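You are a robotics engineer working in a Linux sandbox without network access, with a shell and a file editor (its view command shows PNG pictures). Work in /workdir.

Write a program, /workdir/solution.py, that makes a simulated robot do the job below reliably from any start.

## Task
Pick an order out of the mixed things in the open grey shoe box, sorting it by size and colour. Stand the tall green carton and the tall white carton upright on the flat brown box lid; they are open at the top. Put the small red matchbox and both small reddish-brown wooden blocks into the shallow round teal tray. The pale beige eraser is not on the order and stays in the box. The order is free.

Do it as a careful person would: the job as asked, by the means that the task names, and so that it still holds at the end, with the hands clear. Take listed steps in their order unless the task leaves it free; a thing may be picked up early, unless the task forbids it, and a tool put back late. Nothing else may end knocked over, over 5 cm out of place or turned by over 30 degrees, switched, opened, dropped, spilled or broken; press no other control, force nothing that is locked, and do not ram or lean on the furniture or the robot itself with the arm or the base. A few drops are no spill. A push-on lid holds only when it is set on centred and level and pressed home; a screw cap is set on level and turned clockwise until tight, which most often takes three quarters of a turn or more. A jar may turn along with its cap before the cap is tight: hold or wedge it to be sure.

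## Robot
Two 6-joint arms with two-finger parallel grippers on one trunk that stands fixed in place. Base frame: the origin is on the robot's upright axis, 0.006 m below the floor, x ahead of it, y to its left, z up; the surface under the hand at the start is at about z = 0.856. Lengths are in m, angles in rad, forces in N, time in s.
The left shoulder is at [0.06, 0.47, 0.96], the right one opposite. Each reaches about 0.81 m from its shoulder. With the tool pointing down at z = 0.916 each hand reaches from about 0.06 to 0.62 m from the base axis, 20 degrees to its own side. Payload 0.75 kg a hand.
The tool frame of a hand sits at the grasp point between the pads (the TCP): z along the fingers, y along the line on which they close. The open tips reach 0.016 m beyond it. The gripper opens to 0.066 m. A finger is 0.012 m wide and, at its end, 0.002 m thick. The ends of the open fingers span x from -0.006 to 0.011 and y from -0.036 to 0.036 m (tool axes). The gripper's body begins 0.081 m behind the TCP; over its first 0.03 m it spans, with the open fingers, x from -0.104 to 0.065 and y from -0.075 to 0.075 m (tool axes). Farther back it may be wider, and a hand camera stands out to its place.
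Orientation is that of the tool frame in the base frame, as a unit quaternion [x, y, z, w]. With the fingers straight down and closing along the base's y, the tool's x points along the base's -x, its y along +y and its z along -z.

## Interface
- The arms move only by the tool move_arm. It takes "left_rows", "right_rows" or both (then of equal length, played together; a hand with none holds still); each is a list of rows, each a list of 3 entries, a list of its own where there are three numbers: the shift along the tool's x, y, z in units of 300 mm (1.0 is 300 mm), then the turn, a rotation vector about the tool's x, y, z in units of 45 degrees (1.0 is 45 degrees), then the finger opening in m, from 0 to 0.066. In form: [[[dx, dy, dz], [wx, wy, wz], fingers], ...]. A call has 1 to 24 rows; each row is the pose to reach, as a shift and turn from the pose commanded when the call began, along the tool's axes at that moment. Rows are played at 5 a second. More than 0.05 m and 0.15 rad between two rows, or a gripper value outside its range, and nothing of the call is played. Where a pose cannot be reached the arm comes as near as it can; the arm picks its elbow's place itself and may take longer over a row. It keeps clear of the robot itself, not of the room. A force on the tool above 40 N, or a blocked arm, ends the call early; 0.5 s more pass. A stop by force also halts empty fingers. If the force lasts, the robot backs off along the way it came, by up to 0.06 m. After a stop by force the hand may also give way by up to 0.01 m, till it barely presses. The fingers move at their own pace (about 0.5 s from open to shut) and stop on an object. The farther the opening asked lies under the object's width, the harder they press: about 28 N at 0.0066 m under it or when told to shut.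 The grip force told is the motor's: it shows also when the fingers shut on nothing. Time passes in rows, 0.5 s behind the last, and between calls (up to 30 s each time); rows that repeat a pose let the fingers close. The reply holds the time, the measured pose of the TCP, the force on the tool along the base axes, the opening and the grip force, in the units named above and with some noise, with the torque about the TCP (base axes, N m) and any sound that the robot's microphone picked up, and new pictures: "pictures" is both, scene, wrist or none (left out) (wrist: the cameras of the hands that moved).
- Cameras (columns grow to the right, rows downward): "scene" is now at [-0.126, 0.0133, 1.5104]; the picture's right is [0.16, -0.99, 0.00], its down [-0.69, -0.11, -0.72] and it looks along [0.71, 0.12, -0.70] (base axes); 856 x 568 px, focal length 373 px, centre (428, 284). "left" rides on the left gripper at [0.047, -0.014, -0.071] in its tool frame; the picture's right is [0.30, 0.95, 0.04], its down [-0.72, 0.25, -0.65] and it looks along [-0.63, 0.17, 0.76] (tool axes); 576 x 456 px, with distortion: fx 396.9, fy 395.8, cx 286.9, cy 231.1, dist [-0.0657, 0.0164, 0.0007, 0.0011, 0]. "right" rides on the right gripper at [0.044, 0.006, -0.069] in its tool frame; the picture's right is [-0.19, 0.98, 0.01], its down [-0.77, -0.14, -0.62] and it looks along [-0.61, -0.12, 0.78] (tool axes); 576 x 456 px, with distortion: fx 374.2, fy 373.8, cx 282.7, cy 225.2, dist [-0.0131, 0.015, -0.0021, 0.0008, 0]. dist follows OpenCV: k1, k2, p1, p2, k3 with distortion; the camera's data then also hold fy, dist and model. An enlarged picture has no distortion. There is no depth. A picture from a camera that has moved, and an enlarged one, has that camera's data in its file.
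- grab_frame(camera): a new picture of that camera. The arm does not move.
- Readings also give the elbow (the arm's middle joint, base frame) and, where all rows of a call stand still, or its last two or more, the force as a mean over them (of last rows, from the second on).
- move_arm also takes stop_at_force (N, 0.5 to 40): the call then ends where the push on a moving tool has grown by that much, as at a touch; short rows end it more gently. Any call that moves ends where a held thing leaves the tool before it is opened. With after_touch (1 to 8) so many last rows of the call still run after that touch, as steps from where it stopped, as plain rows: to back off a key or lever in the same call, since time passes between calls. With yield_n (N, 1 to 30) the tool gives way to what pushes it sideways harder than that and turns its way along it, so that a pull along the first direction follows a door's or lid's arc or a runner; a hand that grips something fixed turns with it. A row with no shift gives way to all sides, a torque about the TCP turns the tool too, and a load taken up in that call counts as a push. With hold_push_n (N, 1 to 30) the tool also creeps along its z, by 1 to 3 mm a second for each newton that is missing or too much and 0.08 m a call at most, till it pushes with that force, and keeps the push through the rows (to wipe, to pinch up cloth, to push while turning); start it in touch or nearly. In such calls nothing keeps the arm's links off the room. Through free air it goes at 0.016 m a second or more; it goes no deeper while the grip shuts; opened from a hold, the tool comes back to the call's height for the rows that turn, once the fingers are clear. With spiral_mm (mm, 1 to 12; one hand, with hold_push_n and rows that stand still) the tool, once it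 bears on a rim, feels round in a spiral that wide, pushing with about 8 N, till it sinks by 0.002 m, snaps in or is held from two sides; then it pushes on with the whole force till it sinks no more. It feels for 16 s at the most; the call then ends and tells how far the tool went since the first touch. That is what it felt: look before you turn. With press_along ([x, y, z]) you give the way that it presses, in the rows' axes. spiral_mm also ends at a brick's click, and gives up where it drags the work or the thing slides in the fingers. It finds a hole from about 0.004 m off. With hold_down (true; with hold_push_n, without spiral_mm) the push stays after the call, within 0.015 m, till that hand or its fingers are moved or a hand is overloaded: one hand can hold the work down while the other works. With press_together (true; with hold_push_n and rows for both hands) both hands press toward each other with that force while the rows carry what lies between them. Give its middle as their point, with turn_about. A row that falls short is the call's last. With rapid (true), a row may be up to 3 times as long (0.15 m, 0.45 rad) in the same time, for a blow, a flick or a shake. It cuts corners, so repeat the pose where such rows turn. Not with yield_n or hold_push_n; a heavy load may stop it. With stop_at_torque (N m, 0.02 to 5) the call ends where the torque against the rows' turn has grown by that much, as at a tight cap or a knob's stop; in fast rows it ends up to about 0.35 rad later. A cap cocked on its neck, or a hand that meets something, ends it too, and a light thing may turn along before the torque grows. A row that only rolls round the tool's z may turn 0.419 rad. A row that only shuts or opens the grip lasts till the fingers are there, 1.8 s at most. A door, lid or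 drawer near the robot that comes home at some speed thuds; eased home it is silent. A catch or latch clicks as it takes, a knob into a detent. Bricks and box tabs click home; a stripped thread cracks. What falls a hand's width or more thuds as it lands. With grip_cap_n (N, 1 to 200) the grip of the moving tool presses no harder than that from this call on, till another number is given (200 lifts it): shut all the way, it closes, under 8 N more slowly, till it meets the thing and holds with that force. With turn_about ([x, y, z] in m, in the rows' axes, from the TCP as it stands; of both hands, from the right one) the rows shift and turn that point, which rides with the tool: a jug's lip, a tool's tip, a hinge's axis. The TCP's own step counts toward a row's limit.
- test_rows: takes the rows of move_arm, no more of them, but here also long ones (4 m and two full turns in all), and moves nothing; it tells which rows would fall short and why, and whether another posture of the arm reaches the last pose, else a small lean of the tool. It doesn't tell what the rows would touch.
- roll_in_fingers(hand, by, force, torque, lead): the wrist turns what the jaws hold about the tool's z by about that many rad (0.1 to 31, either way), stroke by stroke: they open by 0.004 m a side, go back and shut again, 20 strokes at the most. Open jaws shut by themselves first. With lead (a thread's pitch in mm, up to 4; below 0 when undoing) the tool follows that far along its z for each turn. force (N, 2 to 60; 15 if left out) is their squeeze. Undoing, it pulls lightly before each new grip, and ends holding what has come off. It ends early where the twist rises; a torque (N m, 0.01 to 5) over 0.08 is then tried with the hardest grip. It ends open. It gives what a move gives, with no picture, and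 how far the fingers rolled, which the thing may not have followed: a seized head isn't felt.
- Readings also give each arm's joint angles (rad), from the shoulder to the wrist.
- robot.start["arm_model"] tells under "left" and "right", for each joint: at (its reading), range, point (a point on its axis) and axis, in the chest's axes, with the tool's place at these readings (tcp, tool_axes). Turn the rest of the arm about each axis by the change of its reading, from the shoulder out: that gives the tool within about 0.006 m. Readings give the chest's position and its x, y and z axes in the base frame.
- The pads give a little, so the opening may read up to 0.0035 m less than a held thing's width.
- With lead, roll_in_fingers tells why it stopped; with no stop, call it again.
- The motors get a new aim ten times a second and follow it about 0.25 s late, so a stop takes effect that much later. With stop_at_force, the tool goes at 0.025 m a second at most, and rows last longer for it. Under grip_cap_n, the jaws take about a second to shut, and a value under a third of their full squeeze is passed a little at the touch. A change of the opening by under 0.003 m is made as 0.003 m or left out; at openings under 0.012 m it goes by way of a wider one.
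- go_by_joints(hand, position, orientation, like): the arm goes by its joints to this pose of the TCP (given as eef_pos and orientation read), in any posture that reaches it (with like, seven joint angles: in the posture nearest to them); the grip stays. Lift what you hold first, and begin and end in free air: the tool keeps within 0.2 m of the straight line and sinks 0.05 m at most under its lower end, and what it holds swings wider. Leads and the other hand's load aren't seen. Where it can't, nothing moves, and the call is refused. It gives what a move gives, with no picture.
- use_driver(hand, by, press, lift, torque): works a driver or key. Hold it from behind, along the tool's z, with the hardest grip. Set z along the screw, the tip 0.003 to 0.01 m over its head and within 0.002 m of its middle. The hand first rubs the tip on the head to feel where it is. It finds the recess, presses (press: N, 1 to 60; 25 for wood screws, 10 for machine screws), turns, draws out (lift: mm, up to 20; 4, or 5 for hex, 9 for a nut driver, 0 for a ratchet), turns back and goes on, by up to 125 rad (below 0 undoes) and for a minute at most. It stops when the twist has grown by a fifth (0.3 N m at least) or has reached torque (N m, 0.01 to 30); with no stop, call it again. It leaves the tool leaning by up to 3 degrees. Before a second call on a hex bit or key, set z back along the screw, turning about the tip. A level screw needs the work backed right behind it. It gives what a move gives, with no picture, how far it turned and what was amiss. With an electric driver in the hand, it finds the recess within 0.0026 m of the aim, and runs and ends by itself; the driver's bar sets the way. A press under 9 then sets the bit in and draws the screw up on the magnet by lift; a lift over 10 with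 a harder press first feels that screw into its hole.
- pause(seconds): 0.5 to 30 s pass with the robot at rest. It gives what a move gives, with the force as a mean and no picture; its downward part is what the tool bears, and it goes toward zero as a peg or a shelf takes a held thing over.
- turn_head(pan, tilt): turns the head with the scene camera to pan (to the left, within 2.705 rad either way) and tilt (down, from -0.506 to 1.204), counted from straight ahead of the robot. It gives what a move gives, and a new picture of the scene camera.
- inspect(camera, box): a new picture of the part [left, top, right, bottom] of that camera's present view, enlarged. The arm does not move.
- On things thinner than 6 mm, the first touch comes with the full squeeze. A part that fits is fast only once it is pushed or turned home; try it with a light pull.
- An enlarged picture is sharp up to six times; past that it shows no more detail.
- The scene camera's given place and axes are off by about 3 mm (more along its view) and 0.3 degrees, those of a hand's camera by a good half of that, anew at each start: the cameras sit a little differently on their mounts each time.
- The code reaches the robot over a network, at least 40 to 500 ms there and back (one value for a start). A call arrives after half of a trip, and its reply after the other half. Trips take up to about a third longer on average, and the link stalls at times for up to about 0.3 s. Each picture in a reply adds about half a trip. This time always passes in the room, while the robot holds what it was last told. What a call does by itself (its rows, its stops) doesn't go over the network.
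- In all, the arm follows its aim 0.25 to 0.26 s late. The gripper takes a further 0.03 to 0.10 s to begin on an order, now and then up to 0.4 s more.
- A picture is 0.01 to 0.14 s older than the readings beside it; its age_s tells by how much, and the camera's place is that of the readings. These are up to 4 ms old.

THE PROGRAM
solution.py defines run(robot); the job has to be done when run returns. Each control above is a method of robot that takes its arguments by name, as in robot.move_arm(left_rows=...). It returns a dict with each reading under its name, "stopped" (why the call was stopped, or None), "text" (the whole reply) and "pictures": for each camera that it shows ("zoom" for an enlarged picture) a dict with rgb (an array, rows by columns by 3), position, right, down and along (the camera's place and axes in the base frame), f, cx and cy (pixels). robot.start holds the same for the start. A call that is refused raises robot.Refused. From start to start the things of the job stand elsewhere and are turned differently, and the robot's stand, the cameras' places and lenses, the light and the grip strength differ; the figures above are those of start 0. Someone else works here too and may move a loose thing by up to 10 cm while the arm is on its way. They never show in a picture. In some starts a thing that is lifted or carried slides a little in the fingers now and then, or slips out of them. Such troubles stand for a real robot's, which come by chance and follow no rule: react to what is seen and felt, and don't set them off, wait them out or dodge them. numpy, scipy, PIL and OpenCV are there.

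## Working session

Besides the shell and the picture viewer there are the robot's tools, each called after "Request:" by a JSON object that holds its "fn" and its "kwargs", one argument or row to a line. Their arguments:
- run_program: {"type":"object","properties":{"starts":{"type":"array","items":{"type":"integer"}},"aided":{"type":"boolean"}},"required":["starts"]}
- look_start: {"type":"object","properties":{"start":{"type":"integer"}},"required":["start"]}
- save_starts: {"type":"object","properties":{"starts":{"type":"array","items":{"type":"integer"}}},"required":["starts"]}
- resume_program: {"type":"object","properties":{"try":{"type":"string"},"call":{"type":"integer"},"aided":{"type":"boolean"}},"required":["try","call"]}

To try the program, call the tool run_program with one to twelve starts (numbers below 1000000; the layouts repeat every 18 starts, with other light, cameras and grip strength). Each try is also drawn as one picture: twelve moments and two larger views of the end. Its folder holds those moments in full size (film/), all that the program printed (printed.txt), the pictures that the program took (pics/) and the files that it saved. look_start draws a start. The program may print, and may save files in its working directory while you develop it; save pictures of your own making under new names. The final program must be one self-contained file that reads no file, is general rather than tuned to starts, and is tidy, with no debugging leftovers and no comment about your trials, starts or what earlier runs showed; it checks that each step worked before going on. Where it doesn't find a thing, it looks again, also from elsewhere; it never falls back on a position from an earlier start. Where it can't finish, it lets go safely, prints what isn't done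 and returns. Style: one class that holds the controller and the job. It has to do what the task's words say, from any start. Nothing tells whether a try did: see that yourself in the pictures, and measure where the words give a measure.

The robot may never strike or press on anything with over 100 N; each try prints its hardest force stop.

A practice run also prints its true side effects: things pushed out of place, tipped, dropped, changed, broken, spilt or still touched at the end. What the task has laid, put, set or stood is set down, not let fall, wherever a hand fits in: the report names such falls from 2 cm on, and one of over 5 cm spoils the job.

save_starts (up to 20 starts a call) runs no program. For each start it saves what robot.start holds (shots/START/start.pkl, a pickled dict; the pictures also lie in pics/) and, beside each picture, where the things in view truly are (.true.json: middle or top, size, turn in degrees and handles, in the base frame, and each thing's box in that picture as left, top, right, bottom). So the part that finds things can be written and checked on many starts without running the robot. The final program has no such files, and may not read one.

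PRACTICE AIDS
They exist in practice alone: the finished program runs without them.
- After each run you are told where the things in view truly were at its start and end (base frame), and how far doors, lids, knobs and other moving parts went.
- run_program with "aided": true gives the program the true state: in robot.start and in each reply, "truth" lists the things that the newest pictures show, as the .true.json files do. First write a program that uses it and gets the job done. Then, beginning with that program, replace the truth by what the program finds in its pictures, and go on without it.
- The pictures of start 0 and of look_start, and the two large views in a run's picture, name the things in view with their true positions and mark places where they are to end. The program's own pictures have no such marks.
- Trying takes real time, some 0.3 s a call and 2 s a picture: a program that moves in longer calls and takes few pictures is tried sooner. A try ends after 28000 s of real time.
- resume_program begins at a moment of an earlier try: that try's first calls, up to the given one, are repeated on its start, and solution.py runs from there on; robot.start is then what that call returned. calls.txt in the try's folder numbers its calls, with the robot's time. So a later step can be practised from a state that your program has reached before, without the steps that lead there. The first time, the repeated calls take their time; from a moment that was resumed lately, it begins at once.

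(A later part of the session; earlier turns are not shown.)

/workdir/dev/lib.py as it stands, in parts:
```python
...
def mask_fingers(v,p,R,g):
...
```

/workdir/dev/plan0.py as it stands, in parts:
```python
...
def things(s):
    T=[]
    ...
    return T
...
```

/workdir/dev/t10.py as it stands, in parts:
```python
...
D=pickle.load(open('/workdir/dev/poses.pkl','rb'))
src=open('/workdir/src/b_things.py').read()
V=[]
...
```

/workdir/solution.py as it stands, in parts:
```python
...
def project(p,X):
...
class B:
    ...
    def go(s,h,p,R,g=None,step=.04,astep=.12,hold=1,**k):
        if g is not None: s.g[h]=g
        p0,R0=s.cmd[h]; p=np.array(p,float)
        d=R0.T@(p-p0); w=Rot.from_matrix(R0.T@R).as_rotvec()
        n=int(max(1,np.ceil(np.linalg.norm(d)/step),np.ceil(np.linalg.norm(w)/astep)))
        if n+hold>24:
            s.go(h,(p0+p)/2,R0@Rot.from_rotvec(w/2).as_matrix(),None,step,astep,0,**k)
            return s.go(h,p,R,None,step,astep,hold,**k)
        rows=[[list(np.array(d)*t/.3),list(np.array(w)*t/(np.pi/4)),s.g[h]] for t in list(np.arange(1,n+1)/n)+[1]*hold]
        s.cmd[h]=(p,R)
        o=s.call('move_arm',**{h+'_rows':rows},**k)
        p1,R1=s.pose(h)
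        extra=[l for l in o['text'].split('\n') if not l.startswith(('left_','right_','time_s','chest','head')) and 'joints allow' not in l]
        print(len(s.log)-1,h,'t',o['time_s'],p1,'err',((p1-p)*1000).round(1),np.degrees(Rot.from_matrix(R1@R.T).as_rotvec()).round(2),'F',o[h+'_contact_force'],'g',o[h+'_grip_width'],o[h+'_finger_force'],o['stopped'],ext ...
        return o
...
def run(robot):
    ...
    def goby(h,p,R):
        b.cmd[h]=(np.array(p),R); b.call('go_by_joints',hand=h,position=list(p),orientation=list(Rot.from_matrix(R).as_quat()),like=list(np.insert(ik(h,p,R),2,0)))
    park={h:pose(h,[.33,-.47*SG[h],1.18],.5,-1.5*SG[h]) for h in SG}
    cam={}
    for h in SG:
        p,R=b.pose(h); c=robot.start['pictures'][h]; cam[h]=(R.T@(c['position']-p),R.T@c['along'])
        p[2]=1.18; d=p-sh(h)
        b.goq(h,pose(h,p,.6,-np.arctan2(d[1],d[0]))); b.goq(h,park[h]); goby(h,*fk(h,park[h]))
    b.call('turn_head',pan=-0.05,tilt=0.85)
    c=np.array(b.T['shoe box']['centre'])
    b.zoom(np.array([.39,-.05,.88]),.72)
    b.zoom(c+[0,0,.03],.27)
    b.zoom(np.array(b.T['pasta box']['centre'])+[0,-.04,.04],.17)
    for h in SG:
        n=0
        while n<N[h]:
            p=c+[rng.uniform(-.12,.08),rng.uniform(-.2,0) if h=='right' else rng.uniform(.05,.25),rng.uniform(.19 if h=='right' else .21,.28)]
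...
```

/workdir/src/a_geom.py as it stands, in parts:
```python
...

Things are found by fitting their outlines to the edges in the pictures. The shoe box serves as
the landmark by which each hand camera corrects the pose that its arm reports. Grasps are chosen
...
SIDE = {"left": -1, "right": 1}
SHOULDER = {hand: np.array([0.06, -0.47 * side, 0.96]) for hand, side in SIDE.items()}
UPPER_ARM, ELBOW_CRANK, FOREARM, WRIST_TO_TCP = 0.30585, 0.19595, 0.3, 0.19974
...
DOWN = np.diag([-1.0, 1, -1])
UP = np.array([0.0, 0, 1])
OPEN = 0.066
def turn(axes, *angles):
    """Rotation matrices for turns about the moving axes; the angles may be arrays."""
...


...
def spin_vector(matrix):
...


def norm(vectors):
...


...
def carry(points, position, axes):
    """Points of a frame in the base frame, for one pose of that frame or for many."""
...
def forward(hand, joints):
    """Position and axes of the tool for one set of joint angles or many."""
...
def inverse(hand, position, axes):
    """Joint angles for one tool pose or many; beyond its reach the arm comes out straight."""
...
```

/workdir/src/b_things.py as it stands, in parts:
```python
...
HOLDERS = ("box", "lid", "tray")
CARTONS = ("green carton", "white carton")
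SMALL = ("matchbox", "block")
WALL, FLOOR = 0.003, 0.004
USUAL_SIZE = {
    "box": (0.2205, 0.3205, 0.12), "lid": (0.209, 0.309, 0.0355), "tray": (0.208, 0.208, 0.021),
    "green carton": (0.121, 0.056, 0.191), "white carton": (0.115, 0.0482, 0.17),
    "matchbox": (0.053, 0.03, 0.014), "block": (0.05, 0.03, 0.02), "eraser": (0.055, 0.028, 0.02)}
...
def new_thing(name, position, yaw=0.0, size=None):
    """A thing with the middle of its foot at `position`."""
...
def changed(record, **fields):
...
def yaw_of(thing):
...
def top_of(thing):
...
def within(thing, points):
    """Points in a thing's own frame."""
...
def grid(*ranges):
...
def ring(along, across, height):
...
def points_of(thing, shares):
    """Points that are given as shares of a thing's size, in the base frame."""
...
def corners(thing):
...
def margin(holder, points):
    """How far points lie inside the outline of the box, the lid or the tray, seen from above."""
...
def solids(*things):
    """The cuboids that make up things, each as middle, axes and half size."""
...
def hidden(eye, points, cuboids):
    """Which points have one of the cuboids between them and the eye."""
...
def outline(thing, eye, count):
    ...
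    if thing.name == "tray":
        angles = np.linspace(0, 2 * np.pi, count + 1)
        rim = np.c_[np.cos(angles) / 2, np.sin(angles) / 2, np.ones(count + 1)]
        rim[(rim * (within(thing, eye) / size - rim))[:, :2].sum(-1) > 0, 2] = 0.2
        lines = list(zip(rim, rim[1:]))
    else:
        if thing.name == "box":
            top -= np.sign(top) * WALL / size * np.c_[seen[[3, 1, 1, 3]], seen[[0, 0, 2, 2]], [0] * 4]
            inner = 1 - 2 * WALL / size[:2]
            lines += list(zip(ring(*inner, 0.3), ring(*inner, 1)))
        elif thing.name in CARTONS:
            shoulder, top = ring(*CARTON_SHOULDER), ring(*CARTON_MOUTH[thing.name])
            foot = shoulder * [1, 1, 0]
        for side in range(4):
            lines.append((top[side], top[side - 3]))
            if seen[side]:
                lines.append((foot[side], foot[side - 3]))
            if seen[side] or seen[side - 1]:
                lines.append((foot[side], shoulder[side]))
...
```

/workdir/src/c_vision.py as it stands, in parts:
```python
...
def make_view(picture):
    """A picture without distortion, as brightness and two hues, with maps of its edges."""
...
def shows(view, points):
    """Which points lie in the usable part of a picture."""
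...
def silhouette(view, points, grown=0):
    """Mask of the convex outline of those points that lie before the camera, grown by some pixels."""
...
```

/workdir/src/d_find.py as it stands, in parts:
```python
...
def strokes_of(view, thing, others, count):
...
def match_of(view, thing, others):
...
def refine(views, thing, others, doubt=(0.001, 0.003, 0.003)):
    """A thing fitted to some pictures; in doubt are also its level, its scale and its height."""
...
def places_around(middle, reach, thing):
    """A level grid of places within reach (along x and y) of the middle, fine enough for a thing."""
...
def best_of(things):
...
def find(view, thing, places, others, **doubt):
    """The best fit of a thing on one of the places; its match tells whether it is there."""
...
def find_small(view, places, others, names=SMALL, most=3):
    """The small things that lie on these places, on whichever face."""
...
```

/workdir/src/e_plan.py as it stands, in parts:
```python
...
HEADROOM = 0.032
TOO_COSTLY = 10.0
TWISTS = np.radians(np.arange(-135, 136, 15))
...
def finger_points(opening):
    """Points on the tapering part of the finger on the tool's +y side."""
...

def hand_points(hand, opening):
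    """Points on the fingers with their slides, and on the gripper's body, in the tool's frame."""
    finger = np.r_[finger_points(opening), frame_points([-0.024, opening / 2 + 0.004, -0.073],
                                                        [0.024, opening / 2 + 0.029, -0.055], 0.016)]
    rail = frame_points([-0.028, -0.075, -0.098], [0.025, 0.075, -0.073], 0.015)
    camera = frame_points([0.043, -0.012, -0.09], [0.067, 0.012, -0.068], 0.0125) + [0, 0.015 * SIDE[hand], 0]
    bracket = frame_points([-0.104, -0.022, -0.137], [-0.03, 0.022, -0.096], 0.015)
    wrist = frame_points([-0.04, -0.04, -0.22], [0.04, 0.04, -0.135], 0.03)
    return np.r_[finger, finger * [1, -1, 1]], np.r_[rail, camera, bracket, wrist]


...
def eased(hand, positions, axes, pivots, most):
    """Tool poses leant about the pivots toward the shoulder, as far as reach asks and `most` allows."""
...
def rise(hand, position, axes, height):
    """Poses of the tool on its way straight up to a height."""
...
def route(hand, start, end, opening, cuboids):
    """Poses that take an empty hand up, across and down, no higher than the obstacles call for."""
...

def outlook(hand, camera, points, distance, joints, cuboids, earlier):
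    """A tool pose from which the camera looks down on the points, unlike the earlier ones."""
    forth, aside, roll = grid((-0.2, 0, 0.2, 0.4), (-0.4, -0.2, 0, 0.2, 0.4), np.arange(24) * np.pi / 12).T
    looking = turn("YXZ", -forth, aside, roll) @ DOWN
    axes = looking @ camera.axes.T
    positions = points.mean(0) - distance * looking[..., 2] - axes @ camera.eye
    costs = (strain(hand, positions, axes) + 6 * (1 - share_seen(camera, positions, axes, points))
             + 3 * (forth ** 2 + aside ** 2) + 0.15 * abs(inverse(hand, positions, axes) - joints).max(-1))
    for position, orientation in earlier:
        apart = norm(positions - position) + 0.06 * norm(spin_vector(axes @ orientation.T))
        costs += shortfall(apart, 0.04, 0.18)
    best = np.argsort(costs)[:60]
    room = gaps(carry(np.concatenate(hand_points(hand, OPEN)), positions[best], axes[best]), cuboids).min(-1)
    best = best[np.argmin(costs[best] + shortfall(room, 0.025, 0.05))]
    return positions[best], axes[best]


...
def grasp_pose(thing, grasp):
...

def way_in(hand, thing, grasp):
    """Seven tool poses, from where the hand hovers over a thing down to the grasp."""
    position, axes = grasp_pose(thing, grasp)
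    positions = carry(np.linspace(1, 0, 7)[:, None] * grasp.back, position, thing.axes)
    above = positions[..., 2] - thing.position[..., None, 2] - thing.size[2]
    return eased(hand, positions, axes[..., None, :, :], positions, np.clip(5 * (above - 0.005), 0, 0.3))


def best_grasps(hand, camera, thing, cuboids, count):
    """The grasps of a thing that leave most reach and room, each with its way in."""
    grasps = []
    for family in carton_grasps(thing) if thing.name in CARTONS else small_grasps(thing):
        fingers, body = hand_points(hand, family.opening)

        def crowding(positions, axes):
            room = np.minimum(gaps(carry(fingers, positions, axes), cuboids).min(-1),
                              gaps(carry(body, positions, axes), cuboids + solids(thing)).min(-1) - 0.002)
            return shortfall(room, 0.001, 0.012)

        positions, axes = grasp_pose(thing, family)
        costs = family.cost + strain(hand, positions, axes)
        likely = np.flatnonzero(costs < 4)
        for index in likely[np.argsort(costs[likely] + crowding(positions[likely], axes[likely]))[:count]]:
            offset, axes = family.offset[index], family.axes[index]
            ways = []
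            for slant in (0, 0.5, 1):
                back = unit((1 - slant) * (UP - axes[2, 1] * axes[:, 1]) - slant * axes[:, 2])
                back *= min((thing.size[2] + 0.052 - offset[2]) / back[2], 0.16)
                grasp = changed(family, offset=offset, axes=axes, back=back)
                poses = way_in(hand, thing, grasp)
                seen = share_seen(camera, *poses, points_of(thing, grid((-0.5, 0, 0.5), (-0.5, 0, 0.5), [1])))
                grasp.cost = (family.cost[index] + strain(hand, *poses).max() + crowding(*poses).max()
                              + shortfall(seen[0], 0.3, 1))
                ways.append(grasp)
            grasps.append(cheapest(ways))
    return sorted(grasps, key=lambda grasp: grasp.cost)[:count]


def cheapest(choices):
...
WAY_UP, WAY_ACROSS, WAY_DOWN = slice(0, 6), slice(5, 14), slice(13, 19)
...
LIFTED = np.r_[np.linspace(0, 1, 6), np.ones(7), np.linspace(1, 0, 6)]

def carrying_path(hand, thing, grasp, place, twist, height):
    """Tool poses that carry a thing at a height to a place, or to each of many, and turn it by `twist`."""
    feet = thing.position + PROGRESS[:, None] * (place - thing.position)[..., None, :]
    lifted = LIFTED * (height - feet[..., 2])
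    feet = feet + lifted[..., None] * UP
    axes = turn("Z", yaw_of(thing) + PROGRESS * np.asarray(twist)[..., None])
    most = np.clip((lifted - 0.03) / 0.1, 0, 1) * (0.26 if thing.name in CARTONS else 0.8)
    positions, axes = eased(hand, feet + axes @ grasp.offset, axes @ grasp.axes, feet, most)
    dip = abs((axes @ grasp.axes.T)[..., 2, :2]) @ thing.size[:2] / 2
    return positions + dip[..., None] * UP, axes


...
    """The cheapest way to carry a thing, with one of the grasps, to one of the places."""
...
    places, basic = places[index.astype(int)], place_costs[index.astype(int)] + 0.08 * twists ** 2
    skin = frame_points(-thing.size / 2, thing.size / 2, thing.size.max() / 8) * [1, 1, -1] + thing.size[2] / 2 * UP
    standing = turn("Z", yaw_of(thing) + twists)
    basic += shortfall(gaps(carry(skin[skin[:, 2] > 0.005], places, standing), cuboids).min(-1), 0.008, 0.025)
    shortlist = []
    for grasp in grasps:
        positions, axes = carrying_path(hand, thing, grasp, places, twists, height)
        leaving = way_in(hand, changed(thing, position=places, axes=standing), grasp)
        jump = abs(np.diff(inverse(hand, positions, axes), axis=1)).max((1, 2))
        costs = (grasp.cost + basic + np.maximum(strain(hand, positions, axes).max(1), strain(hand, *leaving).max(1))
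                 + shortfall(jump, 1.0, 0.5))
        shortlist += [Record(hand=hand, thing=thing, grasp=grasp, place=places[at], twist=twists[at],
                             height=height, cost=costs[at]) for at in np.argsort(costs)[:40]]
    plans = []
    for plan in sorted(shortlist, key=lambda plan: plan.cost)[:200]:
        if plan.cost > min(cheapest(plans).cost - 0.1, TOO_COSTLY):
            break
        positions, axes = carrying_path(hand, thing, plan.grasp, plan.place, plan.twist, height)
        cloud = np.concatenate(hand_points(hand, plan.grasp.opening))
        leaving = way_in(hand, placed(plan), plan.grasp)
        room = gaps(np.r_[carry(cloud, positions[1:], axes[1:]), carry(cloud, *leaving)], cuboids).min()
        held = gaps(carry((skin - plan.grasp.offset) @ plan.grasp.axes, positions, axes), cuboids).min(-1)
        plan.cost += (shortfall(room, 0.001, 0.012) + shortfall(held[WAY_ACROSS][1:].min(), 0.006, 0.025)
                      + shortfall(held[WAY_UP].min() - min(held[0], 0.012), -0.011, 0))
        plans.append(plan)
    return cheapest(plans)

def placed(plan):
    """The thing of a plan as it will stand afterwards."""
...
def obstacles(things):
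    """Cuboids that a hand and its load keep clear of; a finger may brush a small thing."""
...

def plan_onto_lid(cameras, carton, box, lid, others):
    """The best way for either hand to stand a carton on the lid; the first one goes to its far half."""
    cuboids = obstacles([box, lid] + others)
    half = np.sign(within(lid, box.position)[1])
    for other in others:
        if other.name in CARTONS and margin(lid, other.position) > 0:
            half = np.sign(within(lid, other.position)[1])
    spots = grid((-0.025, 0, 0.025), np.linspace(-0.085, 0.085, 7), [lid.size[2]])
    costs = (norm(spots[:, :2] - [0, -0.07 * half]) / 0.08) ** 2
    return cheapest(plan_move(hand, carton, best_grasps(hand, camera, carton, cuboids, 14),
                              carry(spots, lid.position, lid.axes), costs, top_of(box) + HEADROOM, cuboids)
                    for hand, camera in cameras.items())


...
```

```bash
cd /workdir && python3 - <<'EOF'
s=open('src/b_things.py').read()
s=s.replace('''            inner = 1 - 2 * WALL / size[:2]
            lines += list(zip(ring(*inner, 0.3), ring(*inner, 1)))
''','''            floor = ring(*(1 - 2 * WALL / size[:2]), FLOOR / size[2])
            lines += list(zip(floor, floor + 0.95 * UP)) + list(zip(floor, np.roll(floor, 1, axis=0)))
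''')
open('src/b_things.py','w').write(s)
s=open('src/e_plan.py').read()
s=s.replace('''    lifted = LIFTED * (height - feet[..., 2])
    feet = feet + lifted[..., None] * UP
''','''    feet[..., 2] += LIFTED * (height - feet[..., 2])
''').replace("most = np.clip((lifted - 0.03) / 0.1, 0, 1)","most = np.clip((LIFTED * (height - place[..., 2:]) - 0.025) / 0.08, 0, 1)")
a=s.index('def plan_onto_lid')
s=s[:a]+'''def plan_onto_lid(carton, grasps, box, lid, others):
    """The best way to stand a carton on the lid; the first one goes to the half far from the box."""
    half = np.sign(within(lid, box.position)[1])
    for other in others:
        if other.name in CARTONS and margin(lid, other.position) > 0:
            half = np.sign(within(lid, other.position)[1])
    spots = grid((-0.025, 0, 0.025), np.linspace(-0.085, 0.085, 7), [lid.size[2]])
    costs = (norm(spots[:, :2] - [0, -0.07 * half]) / 0.08) ** 2
    return plan_move(carton, grasps, lid, spots, costs, top_of(box) + HEADROOM, obstacles(others))


def plan_relay(carton, grasps, box, lid, others, taker):
    """The best way to shift a carton within the box to where another arm can take it to the lid."""
    cuboids, plans = obstacles(others), []
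    spots = grid((-0.025, 0, 0.025), np.linspace(-0.1, 0.1, 11), [FLOOR])
    distances = norm(spots - within(box, SHOULDER[taker.hand]))
    for twist in TWISTS:
        plan = plan_move(carton, grasps, box, spots, 15 * (distances - distances.min()),
                         carton.position[2] + HEADROOM, cuboids, [twist])
        if plan.cost < TOO_COSTLY:
            plans.append(plan)
    weighed = []
    for plan in sorted(plans, key=lambda plan: plan.cost):
        if plan.cost < cheapest(weighed).cost - 0.5:
            plan.cost += plan_onto_lid(placed(plan), best_grasps(taker, placed(plan), cuboids), box, lid, others).cost
            weighed.append(plan)
    return cheapest(weighed)


def plan_into_tray(thing, grasps, box, tray, others):
    """The best way to lay a small thing into the tray, at best on one of three spots around its middle."""
    radius, angle = grid((0.025, 0.042), np.arange(12) * np.pi / 6).T
    spots = np.c_[radius * np.cos(angle), radius * np.sin(angle), np.full(len(angle), FLOOR)] @ tray.axes
    costs = 60 * (0.042 - radius) + 0.6 * (1 - np.cos(3 * angle)) + 0.2 * (1 - np.cos(angle))
    return plan_move(thing, grasps, tray, spots, costs, top_of(box) + HEADROOM, obstacles(others))


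'''
s=s.replace('''def plan_move(hand, thing, grasps, places, place_costs, height, cuboids, twists=TWISTS):
    """The cheapest way to carry a thing, with one of the grasps, to one of the places."""
    index, twists = grid(range(len(places)), twists).T
    places, basic = places[index.astype(int)], place_costs[index.astype(int)] + 0.08 * twists ** 2
''','''def plan_move(thing, grasps, holder, spots, spot_costs, height, cuboids, twists=TWISTS):
    """The cheapest way to carry a thing, with one of the grasps, to one of the spots on a holder."""
    index, twists = np.repeat(range(len(spots)), len(twists)), np.tile(twists, len(spots))
    places, basic = carry(spots[index], holder.position, holder.axes), spot_costs[index] + 0.08 * twists ** 2
''')
s=s.replace("Record(hand=hand, thing=thing, grasp=grasp, place=places[at], twist=twists[at],","Record(thing=thing, grasp=grasp, holder=holder, place=places[at], twist=twists[at],")
s=s.replace("carrying_path(hand, ","carrying_path(").replace("way_in(hand, ","way_in(")
s=s.replace("return eased(hand, positions, axes[..., None, :, :]","return eased(grasp.hand, positions, axes[..., None, :, :]").replace("eased(hand, feet +","eased(grasp.hand, feet +")
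s=s.replace("    for grasp in grasps:\n        positions, axes = carrying_path(","    for grasp in grasps:\n        hand = grasp.hand\n        positions, axes = carrying_path(")
s=s.replace("hand_points(hand, plan.grasp.opening)","hand_points(plan.grasp.hand, plan.grasp.opening)")
s=s.replace('''def best_grasps(hand, camera, thing, cuboids, count):
    """The grasps of a thing that leave most reach and room, each with its way in."""
    grasps = []
''','''def best_grasps(arm, thing, cuboids, count=14):
    """The grasps of a thing that leave an arm most reach and room, each with its way in."""
    hand, camera, grasps = arm.hand, arm.camera, []
''').replace("changed(family, offset=offset, axes=axes, back=back)","changed(family, hand=hand, offset=offset, axes=axes, back=back)")
s=s.replace('''def outlook(hand, camera, points, distance, joints, cuboids, earlier):
    """A tool pose from which the camera looks down on the points, unlike the earlier ones."""
''','''def outlook(arm, points, distance, cuboids, earlier):
    """A tool pose from which an arm's camera looks down on the points, unlike the earlier poses."""
    hand, camera = arm.hand, arm.camera
''').replace("inverse(hand, positions, axes) - joints)","inverse(hand, positions, axes) - arm.aim)")
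open('src/e_plan.py','w').write(s)
EOF
cat > src/f_job.py <<'EOF'
# ---------------------------------------------------------------- the controller and the job

# How far each joint hangs below its command, and how far friction holds it back.
SAG = np.array([0, 0.012, 0.004, 0, 0.002, 0])
FRICTION = np.array([0.002, 0.012, 0.006, 0.002, 0.004, 0.002])
# The doubt in each joint's zero, and in the place of an arm against the scene camera.
ARM_DOUBT = np.array([0.018, 0.018, 0.018, 0.04, 0.04, 0.045, 0.004, 0.004, 0.004])
PARKING_HEIGHT = 1.18
CARTON_GRIP, SMALL_GRIP = 24, 12
SEEN, WELL_SEEN = 0.6, 0.72


def paced(hand, joints, pace):
    """A path of joint angles as batches of rows, each of which starts and ends gently."""
    positions, axes = forward(hand, joints)
    steps = np.max([norm(np.diff(positions, axis=0)), 0.2 * abs(np.diff(joints, axis=0)).max(1),
                    0.3 * norm(spin_vector(axes[1:] @ np.swapaxes(axes[:-1], 1, 2)))], axis=0)
    marks = np.r_[0, np.cumsum(steps / pace + 1e-6)]
    count = int(np.ceil(marks[-1] / 19))
    rows = np.arange(int(np.ceil(marks[-1] / count)) + 3)
    speeds = np.minimum(np.minimum(rows, rows[::-1]) + 0.6, 3)
    return [np.array([np.interp(marks[-1] / count * (batch + np.cumsum(speeds) / speeds.sum()), marks, angles)
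                      for angles in joints.T]).T for batch in range(count)]


def displacement(thing, other):
    """How far a thing lies from another pose of itself, a turn counted at its ends."""
    skew = 0 if thing.name == "tray" else abs(np.sin(yaw_of(thing) - yaw_of(other)))
    return norm(thing.position - other.position) + skew * thing.size[0] / 2


class OrderPicker:
    """Drives the two arms and does the job. A step that fails raises RuntimeError and is tried anew."""

    def __init__(self, robot):
        self.robot, self.readings = robot, dict(robot.start)
        self.things, self.small, self.scene = {}, [], None
        self.arms = {hand: self.new_arm(hand) for hand in SIDE}

    def new_arm(self, hand):
        joints = self.joints(hand)
        position, axes = self.reported_pose(hand)
        camera = make_view(self.readings["pictures"][hand])
        camera.eye, camera.axes = (camera.eye - position) @ axes, axes.T @ camera.axes
        mask_fingers(camera, OPEN)
        return Record(hand=hand, camera=camera, aim=joints, command=forward(hand, joints - SAG), opening=OPEN,
                      sag=SAG, drag=np.zeros(6), errors=np.zeros(9), covariance=np.diag(ARM_DOUBT ** 2), sightings=0)

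    # ------------------------------------------------------------ readings

    def call(self, control, **arguments):
        reply = getattr(self.robot, control)(**arguments)
        self.readings.update(reply)
        return reply

    def joints(self, hand):
        return np.delete(self.readings[f"{hand}_joint angles"], 2)

    def reported_pose(self, hand):
        orientation = Rotation.from_quat(self.readings[f"{hand}_orientation"])
        return np.array(self.readings[f"{hand}_eef_pos"]), orientation.as_matrix()

    def pose(self, hand):
        """The pose of the tool, corrected by what the cameras have shown."""
        errors = self.arms[hand].errors
        position, axes = forward(hand, self.joints(hand) + errors[:6])
        return position + errors[6:], axes

    def holds(self, grasp):
        return abs(self.readings[f"{grasp.hand}_grip_width"] + 0.004 - grasp.width) < 0.011

    def others(self, thing=None):
        return [other for other in [*self.things.values(), *self.small] if other is not thing]

    # ------------------------------------------------------------ moving

    def play(self, hand, positions, axes, **options):
        """Sends poses of the tool, as the motors count them, in one call."""
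        arm = self.arms[hand]
        origin, frame = arm.command
        shifts, turns = (positions - origin) @ frame / 0.3, spin_vector(frame.T @ axes) / (np.pi / 4)
        rows = [[shift, twist, float(arm.opening)] for shift, twist in zip(shifts.tolist(), turns.tolist())]
        reply = self.call("move_arm", **{f"{hand}_rows": rows}, **options)
        arm.command = positions[-1], axes[-1]
        if reply["stopped"] or "out of reach" in reply["text"]:
            arm.command, arm.aim = self.reported_pose(hand), self.joints(hand)
            raise RuntimeError(f"the {hand} arm stopped: {reply['stopped'] or 'out of reach'}")
        return reply

    def stay(self, hand, **options):
        position, axes = self.arms[hand].command
        return self.play(hand, np.array([position] * 2), np.array([axes] * 2), **options)

    def set_fingers(self, hand, opening, **options):
        self.arms[hand].opening = opening
        self.stay(hand, **options)

    def follow(self, hand, positions, axes, pace=0.033, free=True):
        """Takes the tool through true poses and gives the offset that is left at the end.

        The commands allow for sag and friction; a move that ends in free air updates the sag.
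        """
        arm = self.arms[hand]
        path = np.atleast_2d(inverse(hand, positions - arm.errors[6:], axes)) - arm.errors[:6]
        for batch in paced(hand, np.r_[[arm.aim], path], pace):
            commands = []
            for aim in batch:
                arm.drag = np.clip(arm.drag + np.clip((aim - arm.aim) / 0.004, -0.7, 0.7), -1, 1)
                arm.aim = aim
                commands.append(aim - arm.sag + FRICTION * arm.drag)
            self.play(hand, *forward(hand, np.array(commands)))
        if free:
            arm.sag = np.clip(arm.sag + 0.8 * (self.joints(hand) - arm.aim), -0.08, 0.08)
        return self.pose(hand)[0] - np.atleast_2d(positions)[-1]

    def travel(self, hand, position, axes):
        """Takes an empty hand to a pose, over whatever is in the way."""
        cuboids = obstacles(self.others())
        for other in set(SIDE) - {hand}:
            tcp, frame = self.pose(other)
            cuboids.append((tcp - 0.11 * frame[:, 2], frame, np.array([0.1, 0.08, 0.13])))
        self.follow(hand, *route(hand, self.pose(hand), (position, axes), self.arms[hand].opening, cuboids))

    def park(self, hand):
        """Takes a hand to its own side, out of the scene camera's way."""
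        position = np.array([0.33, SHOULDER[hand][1], PARKING_HEIGHT])
        if norm(self.pose(hand)[0] - position) > 0.03:
            self.travel(hand, position, turn("YZ", -0.5, -1.5 * SIDE[hand]) @ DOWN)

    def wake(self, hand):
        """Parks a hand before anything is known, and gives it a pose from which its rows are counted."""
        self.follow(hand, *rise(hand, *self.pose(hand), PARKING_HEIGHT))
        self.park(hand)
        position, axes = self.arms[hand].command
        self.call("go_by_joints", hand=hand, position=position.tolist(), like=self.readings[f"{hand}_joint angles"],
                  orientation=Rotation.from_matrix(axes).as_quat().tolist())
        self.arms[hand].sag = SAG

    # ------------------------------------------------------------ looking

    def scene_view(self, points, border):
        """An enlarged scene picture around the points, with the arms masked."""
        pixels = project(self.scene, (points[:, None] + grid((-border, border), (-border, border), [0])).reshape(-1, 3))
        box = np.clip([pixels.min(0), pixels.max(0)], 0, self.scene.usable.shape[::-1]).astype(int)
        view = make_view(self.call("inspect", camera="scene", box=box.ravel().tolist())["pictures"]["zoom"])
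        for hand, arm in self.arms.items():
            position, axes = self.pose(hand)
            links = np.array([SHOULDER[hand], self.readings[f"{hand}_elbow"], position - 0.12 * axes[:, 2]])
            links = np.insert(links, 2, position - WRIST_TO_TCP * axes[:, 2], axis=0)
            parts = [(links[at:at + 2, None] + grid(*[(-0.026, 0.026)] * 3)).reshape(-1, 3) for at in range(3)]
            for part in parts + [carry(cloud, position, axes) for cloud in hand_points(hand, arm.opening)]:
                view.usable[silhouette(view, part)] = 0
        return view

    def hand_view(self, hand):
        """A picture from a hand, set right by the landmarks, which also tell the arm's errors."""
        arm = self.arms[hand]
        view = make_view(self.stay(hand, pictures="wrist")["pictures"][hand])
        view.eye, view.axes = arm.camera.eye, arm.camera.axes
        mask_fingers(view, self.readings[f"{hand}_grip_width"])
        position, axes = self.pose(hand)
        view.eye, view.axes = position + axes @ view.eye, axes @ view.axes
        slopes = error_slopes(hand, self.joints(hand) + arm.errors[:6])
        covariance = arm.covariance + np.diag([0] * 6 + [0.002 ** 2] * 3) + np.diag(ARM_DOUBT / 12) ** 2
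        if not arm.sightings:
            covariance = np.linalg.inv(np.linalg.inv(covariance) + slopes[:3].T @ slopes[:3] / 0.007 ** 2)
        wobble = 0.008 * np.r_[np.cross(np.eye(3), position - points_of(self.things["box"], UP / 2)).T, np.eye(3)]
        expected = slopes @ covariance @ slopes.T + wobble @ wobble.T
        aligned, step, rest, score = align(view, position, expected, [self.things[name] for name in HOLDERS],
                                           [thing for thing in self.others() if thing.name in CARTONS])
        if score < 0.5:
            return view
        gain = covariance @ slopes.T @ np.linalg.inv(expected)
        arm.errors, arm.covariance = arm.errors + gain @ step, covariance - gain @ (expected - rest) @ gain.T
        arm.sightings += 1
        return aligned

    def look_down(self, hand, points, distance, earlier):
        """Looks at some points with a hand's camera, from another side than the earlier times."""
        pose = outlook(self.arms[hand], points, distance, obstacles(self.others()), earlier)
        earlier.append(pose)
        self.travel(hand, *pose)
        self.arms[hand].opening = OPEN
        return self.hand_view(hand)

    def carton_places(self, carton):
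        """Where a carton can stand: in the box or on the lid."""
        for holder, level in ((self.things["box"], FLOOR), (self.things["lid"], USUAL_SIZE["lid"][2])):
            places = places_around(holder.position + level * UP, (0.2, 0.2), carton)
            yield places[margin(holder, places) > 0.015]

    def survey(self):
        """Finds the box, the lid, the tray and the cartons with the scene camera."""
        for pan, tilt in ((-0.05, 0.85), (0.2, 0.75), (-0.3, 0.75)):
            self.scene = make_view(self.call("turn_head", pan=pan, tilt=tilt)["pictures"]["scene"])
            box = new_thing("box", [0.42, 0, 0.85])
            box = find(self.scene, box, places_around(box.position, (0.22, 0.5), box), [], doubt=(0.012, 0, 0))
            close = self.scene_view(corners(box) + 0.04 * UP, 0.07)
            self.things = {"box": refine([close], box, [], (0.005, 0, 0))}
            for name in ("lid", "tray"):
                thing = new_thing(name, self.things["box"].position)
                thing = find(self.scene, thing, places_around(thing.position, (0.22, 0.7), thing), self.others())
                self.things[name] = refine([self.scene_view(corners(thing), 0.08)], thing, self.others())
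            for name in CARTONS:
                carton = new_thing(name, box.position)
                self.things[name] = find(close, carton, next(self.carton_places(carton)), self.others(),
                                         doubt=(0.001, 0.045, 0.045))
            missing = [name for name, thing in self.things.items() if thing.match < SEEN]
            if not missing:
                return
        self.things = {}
        raise RuntimeError("not found: " + ", ".join(missing))

    def calibrate(self, hand):
        """Shows the box to a hand's camera from two sides, and gives those views."""
        arm, earlier, views = self.arms[hand], [], []
        rim = points_of(self.things["box"], grid(*[np.linspace(-0.55, 0.55, 5)] * 2, [1]))
        while len(views) < 2:
            if len(earlier) == 4:
                raise RuntimeError(f"the {hand} hand's camera does not make out the box")
            sightings = arm.sightings
            view = self.look_down(hand, rim, 0.31, earlier)
            if arm.sightings > sightings:
                views.append(view)
        return views

    def measure_cartons(self):
        """Fits the cartons to the scene camera's view and a hand's views together, which tells their heights."""
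        hand = self.nearest_hand(self.things["lid"])
        views = [self.scene_view(corners(self.things["box"]) + 0.04 * UP, 0.07)] + self.calibrate(hand)
        for name in CARTONS:
            self.things[name] = refine(views, self.things[name], self.others(self.things[name]), (0.001, 0.02, 0.06))

    def look_around(self, names=HOLDERS + CARTONS):
        """Checks with the scene camera where the large things are; tells whether any has moved."""
        view = self.scene_view(np.concatenate([corners(thing) for thing in self.things.values()]), 0.1)
        moved = False
        for name in names:
            thing = self.things[name]
            others = [other for other in self.things.values() if other is not thing]
            thing.match = match_of(view, thing, others)
            if thing.match > WELL_SEEN:
                continue
            if name in CARTONS:
                found = best_of(find(view, thing, places, others) for places in self.carton_places(thing))
            else:
                found = find(view, thing, places_around(thing.position, (0.14, 0.14), thing), others)
            if found.match > max(SEEN, thing.match + 0.05):
                moved |= displacement(found, thing) > 0.01
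                self.things[name] = found
        return moved

    def look_into_tray(self):
        tray = self.things["tray"]
        places = places_around(tray.position + FLOOR * UP, (0.11, 0.11), new_thing("block", UP))
        return find_small(self.scene_view(corners(tray), 0.06), places[margin(tray, places) > 0.01],
                          list(self.things.values()))

    def look_into_box(self, hand, expected):
        """The small things in the box, from as many sides as it takes to see those expected."""
        box, earlier, found = self.things["box"], [], []
        places = places_around(box.position + FLOOR * UP, (0.2, 0.2), new_thing("block", UP))
        places = places[margin(box, places) > 0.008]
        unseen = places[::29] + 0.02 * UP
        for _ in range(3):
            view = self.look_down(hand, unseen, 0.29, earlier)
            large = list(self.things.values())
            found += find_small(view, places, large + found)
            if not any(thing.name == "eraser" for thing in found):
                found += find_small(view, places, large + found, ("eraser",), 1)
            if sum(thing.name in SMALL for thing in found) >= expected:
                break
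            missed = ~shows(view, unseen) | hidden(view.eye, unseen, solids(*large))
            unseen = unseen[missed] if missed.sum() > 5 else unseen
        return found

    def look_again(self, hand, thing):
        """A thing as the hovering hand sees it."""
        view, others = self.hand_view(hand), self.others(thing)
        places = places_around(thing.position, (0.06, 0.06), thing)
        if thing.name in CARTONS:
            return best_of([refine([view], thing, others), find(view, thing, places, others)])
        places = places[margin(self.things["box"], places) > 0.008]
        return min(find_small(view, places, list(self.things.values())), default=changed(thing, match=0.0),
                   key=lambda seen: displacement(seen, thing))

    # ------------------------------------------------------------ handling

    def nearest_hand(self, thing):
        return min(SIDE, key=lambda hand: norm(SHOULDER[hand] - thing.position))

    def plan_delivery(self, thing, grasps, others):
        box, lid, tray = (self.things[name] for name in HOLDERS)
        if thing.name in CARTONS:
            return plan_onto_lid(thing, grasps, box, lid, others)
        return plan_into_tray(thing, grasps, box, tray, others)

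    def plan_carton(self, carton):
        """The next move for a carton: onto the lid, or within the box if the lid is hard to reach."""
        others, box, lid = self.others(carton), self.things["box"], self.things["lid"]
        grasps = [grasp for arm in self.arms.values() for grasp in best_grasps(arm, carton, obstacles(others))]
        plan = self.plan_delivery(carton, grasps, others)
        if plan.cost < 3:
            return plan
        relay = plan_relay(carton, grasps, box, lid, others, self.arms[self.nearest_hand(lid)])
        return cheapest([plan, changed(relay, cost=relay.cost + 2)])

    def take(self, plan):
        """Closes a hand on the thing of a plan, after a last look at it from close by."""
        thing, grasp, hand = plan.thing, plan.grasp, plan.grasp.hand
        positions, axes = way_in(thing, grasp)
        self.arms[hand].opening = grasp.opening
        self.travel(hand, positions[0], axes[0])
        seen = self.look_again(hand, thing)
        if seen.match < 0.55 or displacement(seen, thing) > 0.012:
            raise RuntimeError(f"the {thing.name} is not where it was")
        thing.position = seen.position
        thing.axes = turn("Z", yaw_of(thing) + np.arctan(np.tan(yaw_of(seen) - yaw_of(thing))))
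        positions, axes = way_in(thing, grasp)
        self.follow(hand, positions[:2], axes[:2], 0.012)
        self.follow(hand, positions[2], axes[2], 0.012, free=thing.name in SMALL)
        try:
            for part in (slice(3, 5), slice(5, 7)):
                lag = self.follow(hand, positions[part], axes[part], 0.008, free=False)
                if norm(lag) > 0.009:
                    raise RuntimeError(f"the fingers do not get down around the {thing.name}")
            self.set_fingers(hand, 0, grip_cap_n=CARTON_GRIP if thing.name in CARTONS else SMALL_GRIP)
            if not self.holds(grasp):
                raise RuntimeError(f"the fingers have missed the {thing.name}")
        except RuntimeError:
            self.let_go(thing, grasp)
            raise

    def let_go(self, thing, grasp):
        """Opens the fingers where they are, and draws them out the way they came in."""
        hand, arm = grasp.hand, self.arms[grasp.hand]
        arm.aim, arm.sag, arm.drag = self.joints(hand), SAG, np.zeros(6)
        self.follow(hand, *self.pose(hand), free=False)
        self.set_fingers(hand, grasp.opening)
        positions, axes = way_in(thing, grasp)
        self.follow(hand, positions[::-1] + self.pose(hand)[0] - positions[-1], axes[::-1], 0.015)

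    def carry_along(self, plan, part, pace):
        positions, axes = carrying_path(plan.thing, plan.grasp, plan.place, plan.twist, plan.height)
        hand = plan.grasp.hand
        lag = self.follow(hand, positions[part], axes[part], pace)
        if norm(lag) > 0.008:
            lag = self.follow(hand, positions[part][-1], axes[part][-1], pace)
        if not self.holds(plan.grasp):
            raise RuntimeError(f"the {plan.thing.name} has slipped out of the fingers")
        if norm(lag) > 0.015:
            raise RuntimeError(f"the {plan.thing.name} has caught on something")

    def set_down(self, thing, grasp):
        """Lowers a held thing in small steps until the hand stops following."""
        position, axes = grasp_pose(thing, grasp)
        for height in np.arange(0.012, -0.035, -0.006):
            lag = self.follow(grasp.hand, position + height * UP, axes, 0.006, free=False)
            if lag[2] > (0.008 if thing.name in CARTONS else 0.005):
                return

    def carry_out(self, plan):
        """Takes a thing and sets it down as planned, or elsewhere if its place has changed meanwhile."""
        thing, grasp = plan.thing, plan.grasp
        pace = 0.018 if thing.name in CARTONS else 0.025
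        self.take(plan)
        self.carry_along(plan, slice(0, 2), 0.008)
        self.carry_along(plan, slice(2, 6), pace)
        self.carry_along(plan, WAY_ACROSS, pace)
        above = changed(placed(plan), position=np.r_[plan.place[:2], plan.height])
        vars(thing).update(vars(above))
        if self.look_around([name for name in self.things if name != thing.name]) and plan.holder.name != "box":
            plan = self.plan_delivery(thing, [grasp], self.others(thing))
            self.carry_along(plan, WAY_ACROSS, pace)
        else:
            plan = changed(plan, twist=0.0)
        self.carry_along(plan, slice(13, 18), pace)
        vars(thing).update(vars(placed(plan)))
        self.set_down(thing, grasp)
        self.let_go(thing, grasp)

    # ------------------------------------------------------------ the job

    def waiting_cartons(self):
        lid = self.things["lid"]
        return [carton for carton in map(self.things.get, CARTONS)
                if carton.match < SEEN or margin(lid, corners(carton)).min() < 0]

    def next_carton(self):
        """Makes one move with a carton; False if both stand on the lid."""
        waiting = self.waiting_cartons()
        if not waiting:
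            return False
        plan = cheapest(self.plan_carton(carton) for carton in waiting if carton.match >= SEEN)
        if plan.cost > TOO_COSTLY:
            raise RuntimeError("no way found to take the " + " or the ".join(carton.name for carton in waiting))
        if not self.arms[plan.grasp.hand].sightings:
            self.clear_hands()
            self.calibrate(plan.grasp.hand)
        self.carry_out(plan)
        return True

    def next_small(self):
        """Lays one small thing into the tray; False if all three are there."""
        hand = self.nearest_hand(self.things["tray"])
        done = self.look_into_tray()
        self.small = done
        if len(done) == 3:
            return False
        if not self.arms[hand].sightings:
            self.calibrate(hand)
        waiting = self.look_into_box(hand, 3 - len(done))
        self.small = done + waiting
        plan = cheapest(self.plan_delivery(thing, best_grasps(self.arms[hand], thing, obstacles(self.others(thing))),
                                           self.others(thing)) for thing in waiting if thing.name in SMALL)
        if plan.cost > TOO_COSTLY:
            raise RuntimeError("no small thing found that can be taken")
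        self.carry_out(plan)
        return True

    def clear_hands(self):
        for hand in SIDE:
            self.park(hand)

    def work(self):
        for hand in SIDE:
            self.wake(hand)
        self.survey()
        self.measure_cartons()
        for step in (self.next_carton, self.next_small):
            for _ in range(6):
                try:
                    if not step():
                        break
                except RuntimeError as trouble:
                    print("Setback:", trouble)
                    if any(arm.opening == 0 for arm in self.arms.values()):
                        return
                self.clear_hands()
                self.look_around()


def run(robot):
    OrderPicker(robot).work()
EOF
python3 - <<'EOF'
s=open('/workdir/src/a_geom.py').read()
s+='''def error_slopes(hand, joints):
    """Shift and turn of the tool for an error in each joint's zero and in the place of the arm."""
    positions, axes = forward(hand, joints + np.r_[np.zeros((1, 6)), 1e-4 * np.eye(6)])
    steps = np.c_[positions[1:] - positions[0], spin_vector(axes[1:] @ axes[0].T)]
    return np.c_[steps.T / 1e-4, np.eye(6, 3)]


'''
open('/workdir/src/a_geom.py','w').write(s)
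s=open('/workdir/src/e_plan.py').read()
s=s.replace('''def hand_points(''','''def mask_fingers(camera, opening):
    """Takes the fingers out of the usable part of a view that is given in the tool's frame."""
    for side in (1, -1):
        camera.usable[silhouette(camera, finger_points(opening) * [1, side, 1], 8)] = 0


def hand_points(''')
open('/workdir/src/e_plan.py','w').write(s)
EOF
cat > dev/tail.py <<'EOF'


# ================= DEV TAIL
import time as _t, pickle as _pk, traceback as _tb
np.set_printoptions(precision=1,suppress=True,linewidth=220)
_S=Record(n=0,me=None,k=0,log=[])
def _p(*a): print(f'[{_S.n:3d} {_S.me.readings["time_s"]:5.1f}]',*a,flush=True)
def _mm(x): return np.rint(np.asarray(x)*1000).astype(int)
def _d(t): return f'{t.name}{_mm(t.position)} y{np.degrees(yaw_of(t)):.0f} s{_mm(t.size)} m{t.match:.2f}'
def _pd(p):
    if p.cost>99: return 'none'
    g=p.grasp
    return f'{p.cost:.1f} {g.hand} {p.thing.name} g{g.cost:.1f} w{g.width*1000:.0f}/{g.opening*1000:.0f} {np.rint(Rotation.from_matrix(g.axes@DOWN).as_euler("ZXY",degrees=True)).astype(int)} off{_mm(g.offset)} back{_mm(g.back)} -> {p.holder.name}{_mm(p.place)} tw{np.degrees(p.twist):.0f}'
def _save(v,ts,tag):
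    im=v.rgb[...,::-1].copy(); im[v.usable==0]=im[v.usable==0]//2+np.uint8([60,0,0])
    for t in ts:
        for a in project(v,points_of(t,strokes_of(v,t,[o for o in ts if o is not t],150 if t.size.max()>.1 else 40)))[::2]:
            if abs(a).max()<3000: cv2.circle(im,(int(a[0]*16),int(a[1]*16)),16,(255,0,255),-1,cv2.LINE_AA,4)
    cv2.imwrite(f'v{_S.n:03d}_{tag}.jpg',im)
def _wrap(name,after):
    if not hasattr(OrderPicker,name): return
    f=getattr(OrderPicker,name)
    def g(self,*a,**k):
        _S.me=self; r=f(self,*a,**k); after(self,r,*a,**k); return r
    setattr(OrderPicker,name,g)
def _call(s,r,c,**k):
    _S.n+=1
    ex=[l for l in r['text'].split('\n') if not l.startswith(('left_','right_','time_s','chest','head')) and 'joints allow' not in l]
    if c in('move_arm','pause') and (ex or r['stopped']): _p('TEXT',r['stopped'],ex)
_wrap('call',_call)
def _follow(s,r,h,P,A,pace=.033,free=True):
    if pace<.03 or norm(r)>.008: _p(' ',h[0],_mm(s.pose(h)[0]),'lag',_mm(r),'F',np.rint(s.readings[h+'_contact_force']).astype(int),'w',_mm(s.readings[h+'_grip_width']),'sag',_mm(s.arms[h].sag) if free else '')
_wrap('follow',_follow)
_wrap('set_fingers',lambda s,r,h,o,**k:_p('  fingers',h,o,s.readings[h+'_grip_width'],s.readings[h+'_finger_force']))
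def _keep(s,r,*a,**k): _S.view=r
_wrap('scene_view',_keep); _wrap('hand_view',_keep)
_al=align
def align(*a):
    r=_al(*a); _p('  align',_mm(r[1]),f'{r[3]:.2f}'); return r
_wrap('survey',lambda s,r:[_p('survey',_d(t)) for t in s.things.values()])
_wrap('measure_cartons',lambda s,r:[_p('measured',_d(s.things[n])) for n in CARTONS])
_wrap('calibrate',lambda s,r,h:(_p('calibrated',h,_mm(s.arms[h].errors)),[_save(v,s.others(),f'cal{i}') for i,v in enumerate(r)]))
_wrap('look_around',lambda s,r,*a:(_p('around',r,*[_d(t) if r else f'{t.match:.2f}' for t in s.things.values()]),_save(_S.view,list(s.things.values()),'around')))
_wrap('look_into_tray',lambda s,r,*a:(_p('tray:',*map(_d,r)),_save(_S.view,list(s.things.values())+r,'tray')))
_wrap('look_into_box',lambda s,r,*a:(_p('box:',*map(_d,r)),_save(_S.view,list(s.things.values())+r,'box')))
_wrap('look_again',lambda s,r,h,t:(_p('again',_d(r),'shift',_mm(r.position-t.position)),_save(_S.view,s.others(t)+[r],'again')))
_co=OrderPicker.carry_out
def _co2(s,p): _p('PLAN',_pd(p)); return _co(s,p)
OrderPicker.carry_out=_co2
def run(robot):
    t0=_t.time()
    try: OrderPicker(robot).work()
    except Exception: print(_tb.format_exc())
    _p('END real',round(_t.time()-t0),'cpu',round(_t.process_time()))
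EOF
cat > dev/build.sh <<'EOF'
cd /workdir; cat src/*.py > solution.py; [ "$1" = final ] || cat dev/tail.py >> solution.py; python3 -c "import ast;ast.parse(open('solution.py').read())"; wc -l solution.py
EOF
bash dev/build.sh
```

```text
1376 solution.py
```

Request:
{"fn": "run_program", "kwargs": {
  "starts": [15]
}}

```text
start 15: the program ran to its end; ended at 366 s after 153 calls; force stops 0; side effects: none; picture: runs/009_start15/film.png
truly, at the start (base frame, m): pasta box middle [0.406, 0.18, 0.957], turned -171.0 degrees; box lid middle [0.378, 0.394, 0.868], turned -87.0 degrees; fragrant rice box middle [0.4, 0.097, 0.943], turned 5.0 degrees; matchbox middle [0.35, 0.017, 0.861], turned 93.0 degrees; teal lid top [0.436, -0.362, 0.854], turned -115.0 degrees; cedar block middle [0.461, 0.022, 0.863], turned -68.0 degrees; cedar block middle [0.403, 0.026, 0.863], turned -84.0 degrees; shoe box middle [0.403, 0.06, 0.91], turned -87.0 degrees; suede eraser middle [0.455, -0.057, 0.864], turned -87.0 degrees; left table drawer middle [0.451, 0.241, 0.75], slid to 0.0 (shut 0.0, open 0.32); lace end middle [0.721, 0.515, 0.922]; left sneaker's shoelace middle [0.663, 0.145, 0.878]; lace end middle [0.756, 0.408, 0.922]; left eyelet flap middle [0.749, 0.264, 0.917], turned to -0.6 degrees (shut 0.0, open 95.0); lace end middle [0.752, 0.455, 0.922]; tub lid middle [0.436, -0.362, 0.86], turned -115.0 degrees
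truly, at the end (base frame, m): pasta box middle [0.376, 0.465, 0.988], turned -171.0 degrees; box lid middle [0.378, 0.394, 0.868], turned -87.0 degrees; fragrant rice box middle [0.383, 0.35, 0.974], turned 5.0 degrees; matchbox middle [0.414, -0.402, 0.861], turned -27.0 degrees; teal lid top [0.429, -0.366, 0.854], turned -114.0 degrees; cedar block middle [0.418, -0.332, 0.863], turned -82.0 degrees; cedar block middle [0.478, -0.365, 0.863], turned -114.0 degrees; tub lid middle [0.429, -0.366, 0.86], turned -114.0 degrees; serving spoon middle [0.623, -0.289, 0.916], turned -85.0 degrees; mesh scourer middle [0.641, -0.414, 0.895]
truly, parts that move: left table drawer slides from 0 (shut) to 320 (open) mm: 0 at the start, 0 to 0 on the way, 0 at the end; left eyelet flap turns from 0 (shut) to 95 (open) degrees: -0.6 at the start, -0.6 to -0.6 on the way, -0.6 at the end; shoe tongue turns from 0 (shut) to 60 (open) degrees: 0 at the start, 0 to 0 on the way, 0 at the end; shoe tongue turns from 0 (shut) to 60 (open) degrees: 0.1 at the start, 0.1 to 0.1 on the way, 0.1 at the end; shoe tongue turns from 0 (shut) to 60 (open) degrees: -1.1 at the start, -1.1 to 0.1 on the way, -1.1 at the end; shoe tongue turns from 0 (shut) to 60 (open) degrees: -1.1 at the start, -1.1 to -1.1 on the way, -1.1 at the end; right eyelet flap turns from 0 (shut) to 95 (open) degrees: -0.4 at the start, -0.4 to -0.4 on the way, -0.4 at the end; shoe tongue turns from 0 (shut) to 60 (open) degrees: -0.3 at the start, -0.3 to -0.3 on the way, -0.3 at the end
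]   r [ 413 -329  907] lag [ 1 -3 -3] F [2 2 7] w 52 sag [ 0  9  5 -1  3  4]
[114 276.1]   r [ 413 -327  890] lag [ 1  0 -2] F [2 2 6] w 52 sag 
[115 277.9]   r [ 412 -326  884] lag [ 0  0 -1] F [2 2 6] w 52 sag 
[116 279.6]   r [ 413 -327  880] lag [1 0 0] F [3 1 7] w 52 sag 
[117 281.9]   r [ 416 -326  880] lag [3 1 6] F [-1  1 10] w 52 sag 
[119 284.9]   fingers right 0.066 0.0659 0.1
[120 287.3]   r [ 394 -319  925] lag [-2  0 -3] F [  1  -2 -10] w 66 sag [ 0 15  7  7  1 -2]
[122 292.1] around False 0.84 0.76 0.84 0.75 0.87
[123 292.1] tray: block[ 477 -359  856] y66 s[50 30 20] m0.88 block[ 418 -326  856] y-83 s[51 30 20] m0.85
[126 301.9]   align [-1  1  2 -1  8  1] 0.68
[126 301.9] box: matchbox[350  28 857] y-87 s[49 28 13] m0.84 eraser[454 -46 857] y-86 s[53 27 19] m0.87
[126 301.9] PLAN 2.7 right matchbox g1.8 w49/66 [-90  -5   8] off[ 1 -4 19] back[ 4  0 46] -> tray[ 416 -401  856] tw-120
[130 318.2]   align [0 0 0 0 0 0] 0.00
[130 318.2] again matchbox[350  26 857] y-87 s[49 28 13] m0.92 shift [ 0 -2  0]
[131 320.3]   r [347  22 914] lag [1 0 0] F [2 6 6] w 66 sag [-2 18  7  0  0 -4]
[132 321.9]   r [347  22 906] lag [1 0 0] F [1 2 4] w 66 sag [-3 20  4  2  1 -6]
[133 323.7]   r [346  24 892] lag [0 0 1] F [4 6 6] w 66 sag 
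[134 325.4]   r [347  25 875] lag [ 1  0 -1] F [ 6 10  7] w 66 sag 
[135 327.8]   fingers right 0 0.0489 9.9
[136 330.0]   r [345  24 893] lag [ -1  -1 -12] F [ -2  -4 -10] w 49 sag [-1 36  6 -2  1 -3]
[137 331.6]   r [345  25 905] lag [-1  0 -1] F [-3 -4 -9] w 49 sag [ 1 40  2 -2  7  1]
[138 334.0]   r [ 343   22 1031] lag [-2  0  2] F [ -2  -3 -10] w 49 sag [ 2 35  5 -1  7 -3]
[140 342.0]   r [ 417 -397 1029] lag [0 0 5] F [14  5  1] w 49 sag [ 2 22  7 -2  2  0]
[141 342.0] around False 0.78 0.78 0.84 0.75 0.87
[142 345.1]   r [ 420 -397  909] lag [ 2 -1  4] F [4 1 6] w 49 sag [ 0 17  4 -3  3  5]
[143 347.0]   r [ 419 -396  889] lag [1 0 1] F [3 1 7] w 49 sag 
[144 348.6]   r [ 418 -397  882] lag [0 0 1] F [2 0 5] w 49 sag 
[145 350.2]   r [ 418 -397  877] lag [ 0 -1  2] F [2 0 8] w 49 sag 
[146 351.8]   r [ 420 -396  876] lag [2 0 7] F [ 4  2 17] w 49 sag 
[148 354.8]   fingers right 0.066 0.0657 0.0
[149 356.9]   r [ 415 -396  919] lag [-1 -1 -4] F [-1 -1 -9] w 66 sag [-4 19  6  4  3 -5]
[152 365.0] around False 0.80 0.78 0.87 0.75 0.86
[153 365.0] tray: matchbox[ 415 -397  856] y-27 s[49 28 13] m0.92 block[ 474 -357  856] y65 s[50 30 20] m0.87 block[ 415 -325  856] y-83 s[50 30 20] m0.85
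[153 365.0] END real 321 cpu 35
```

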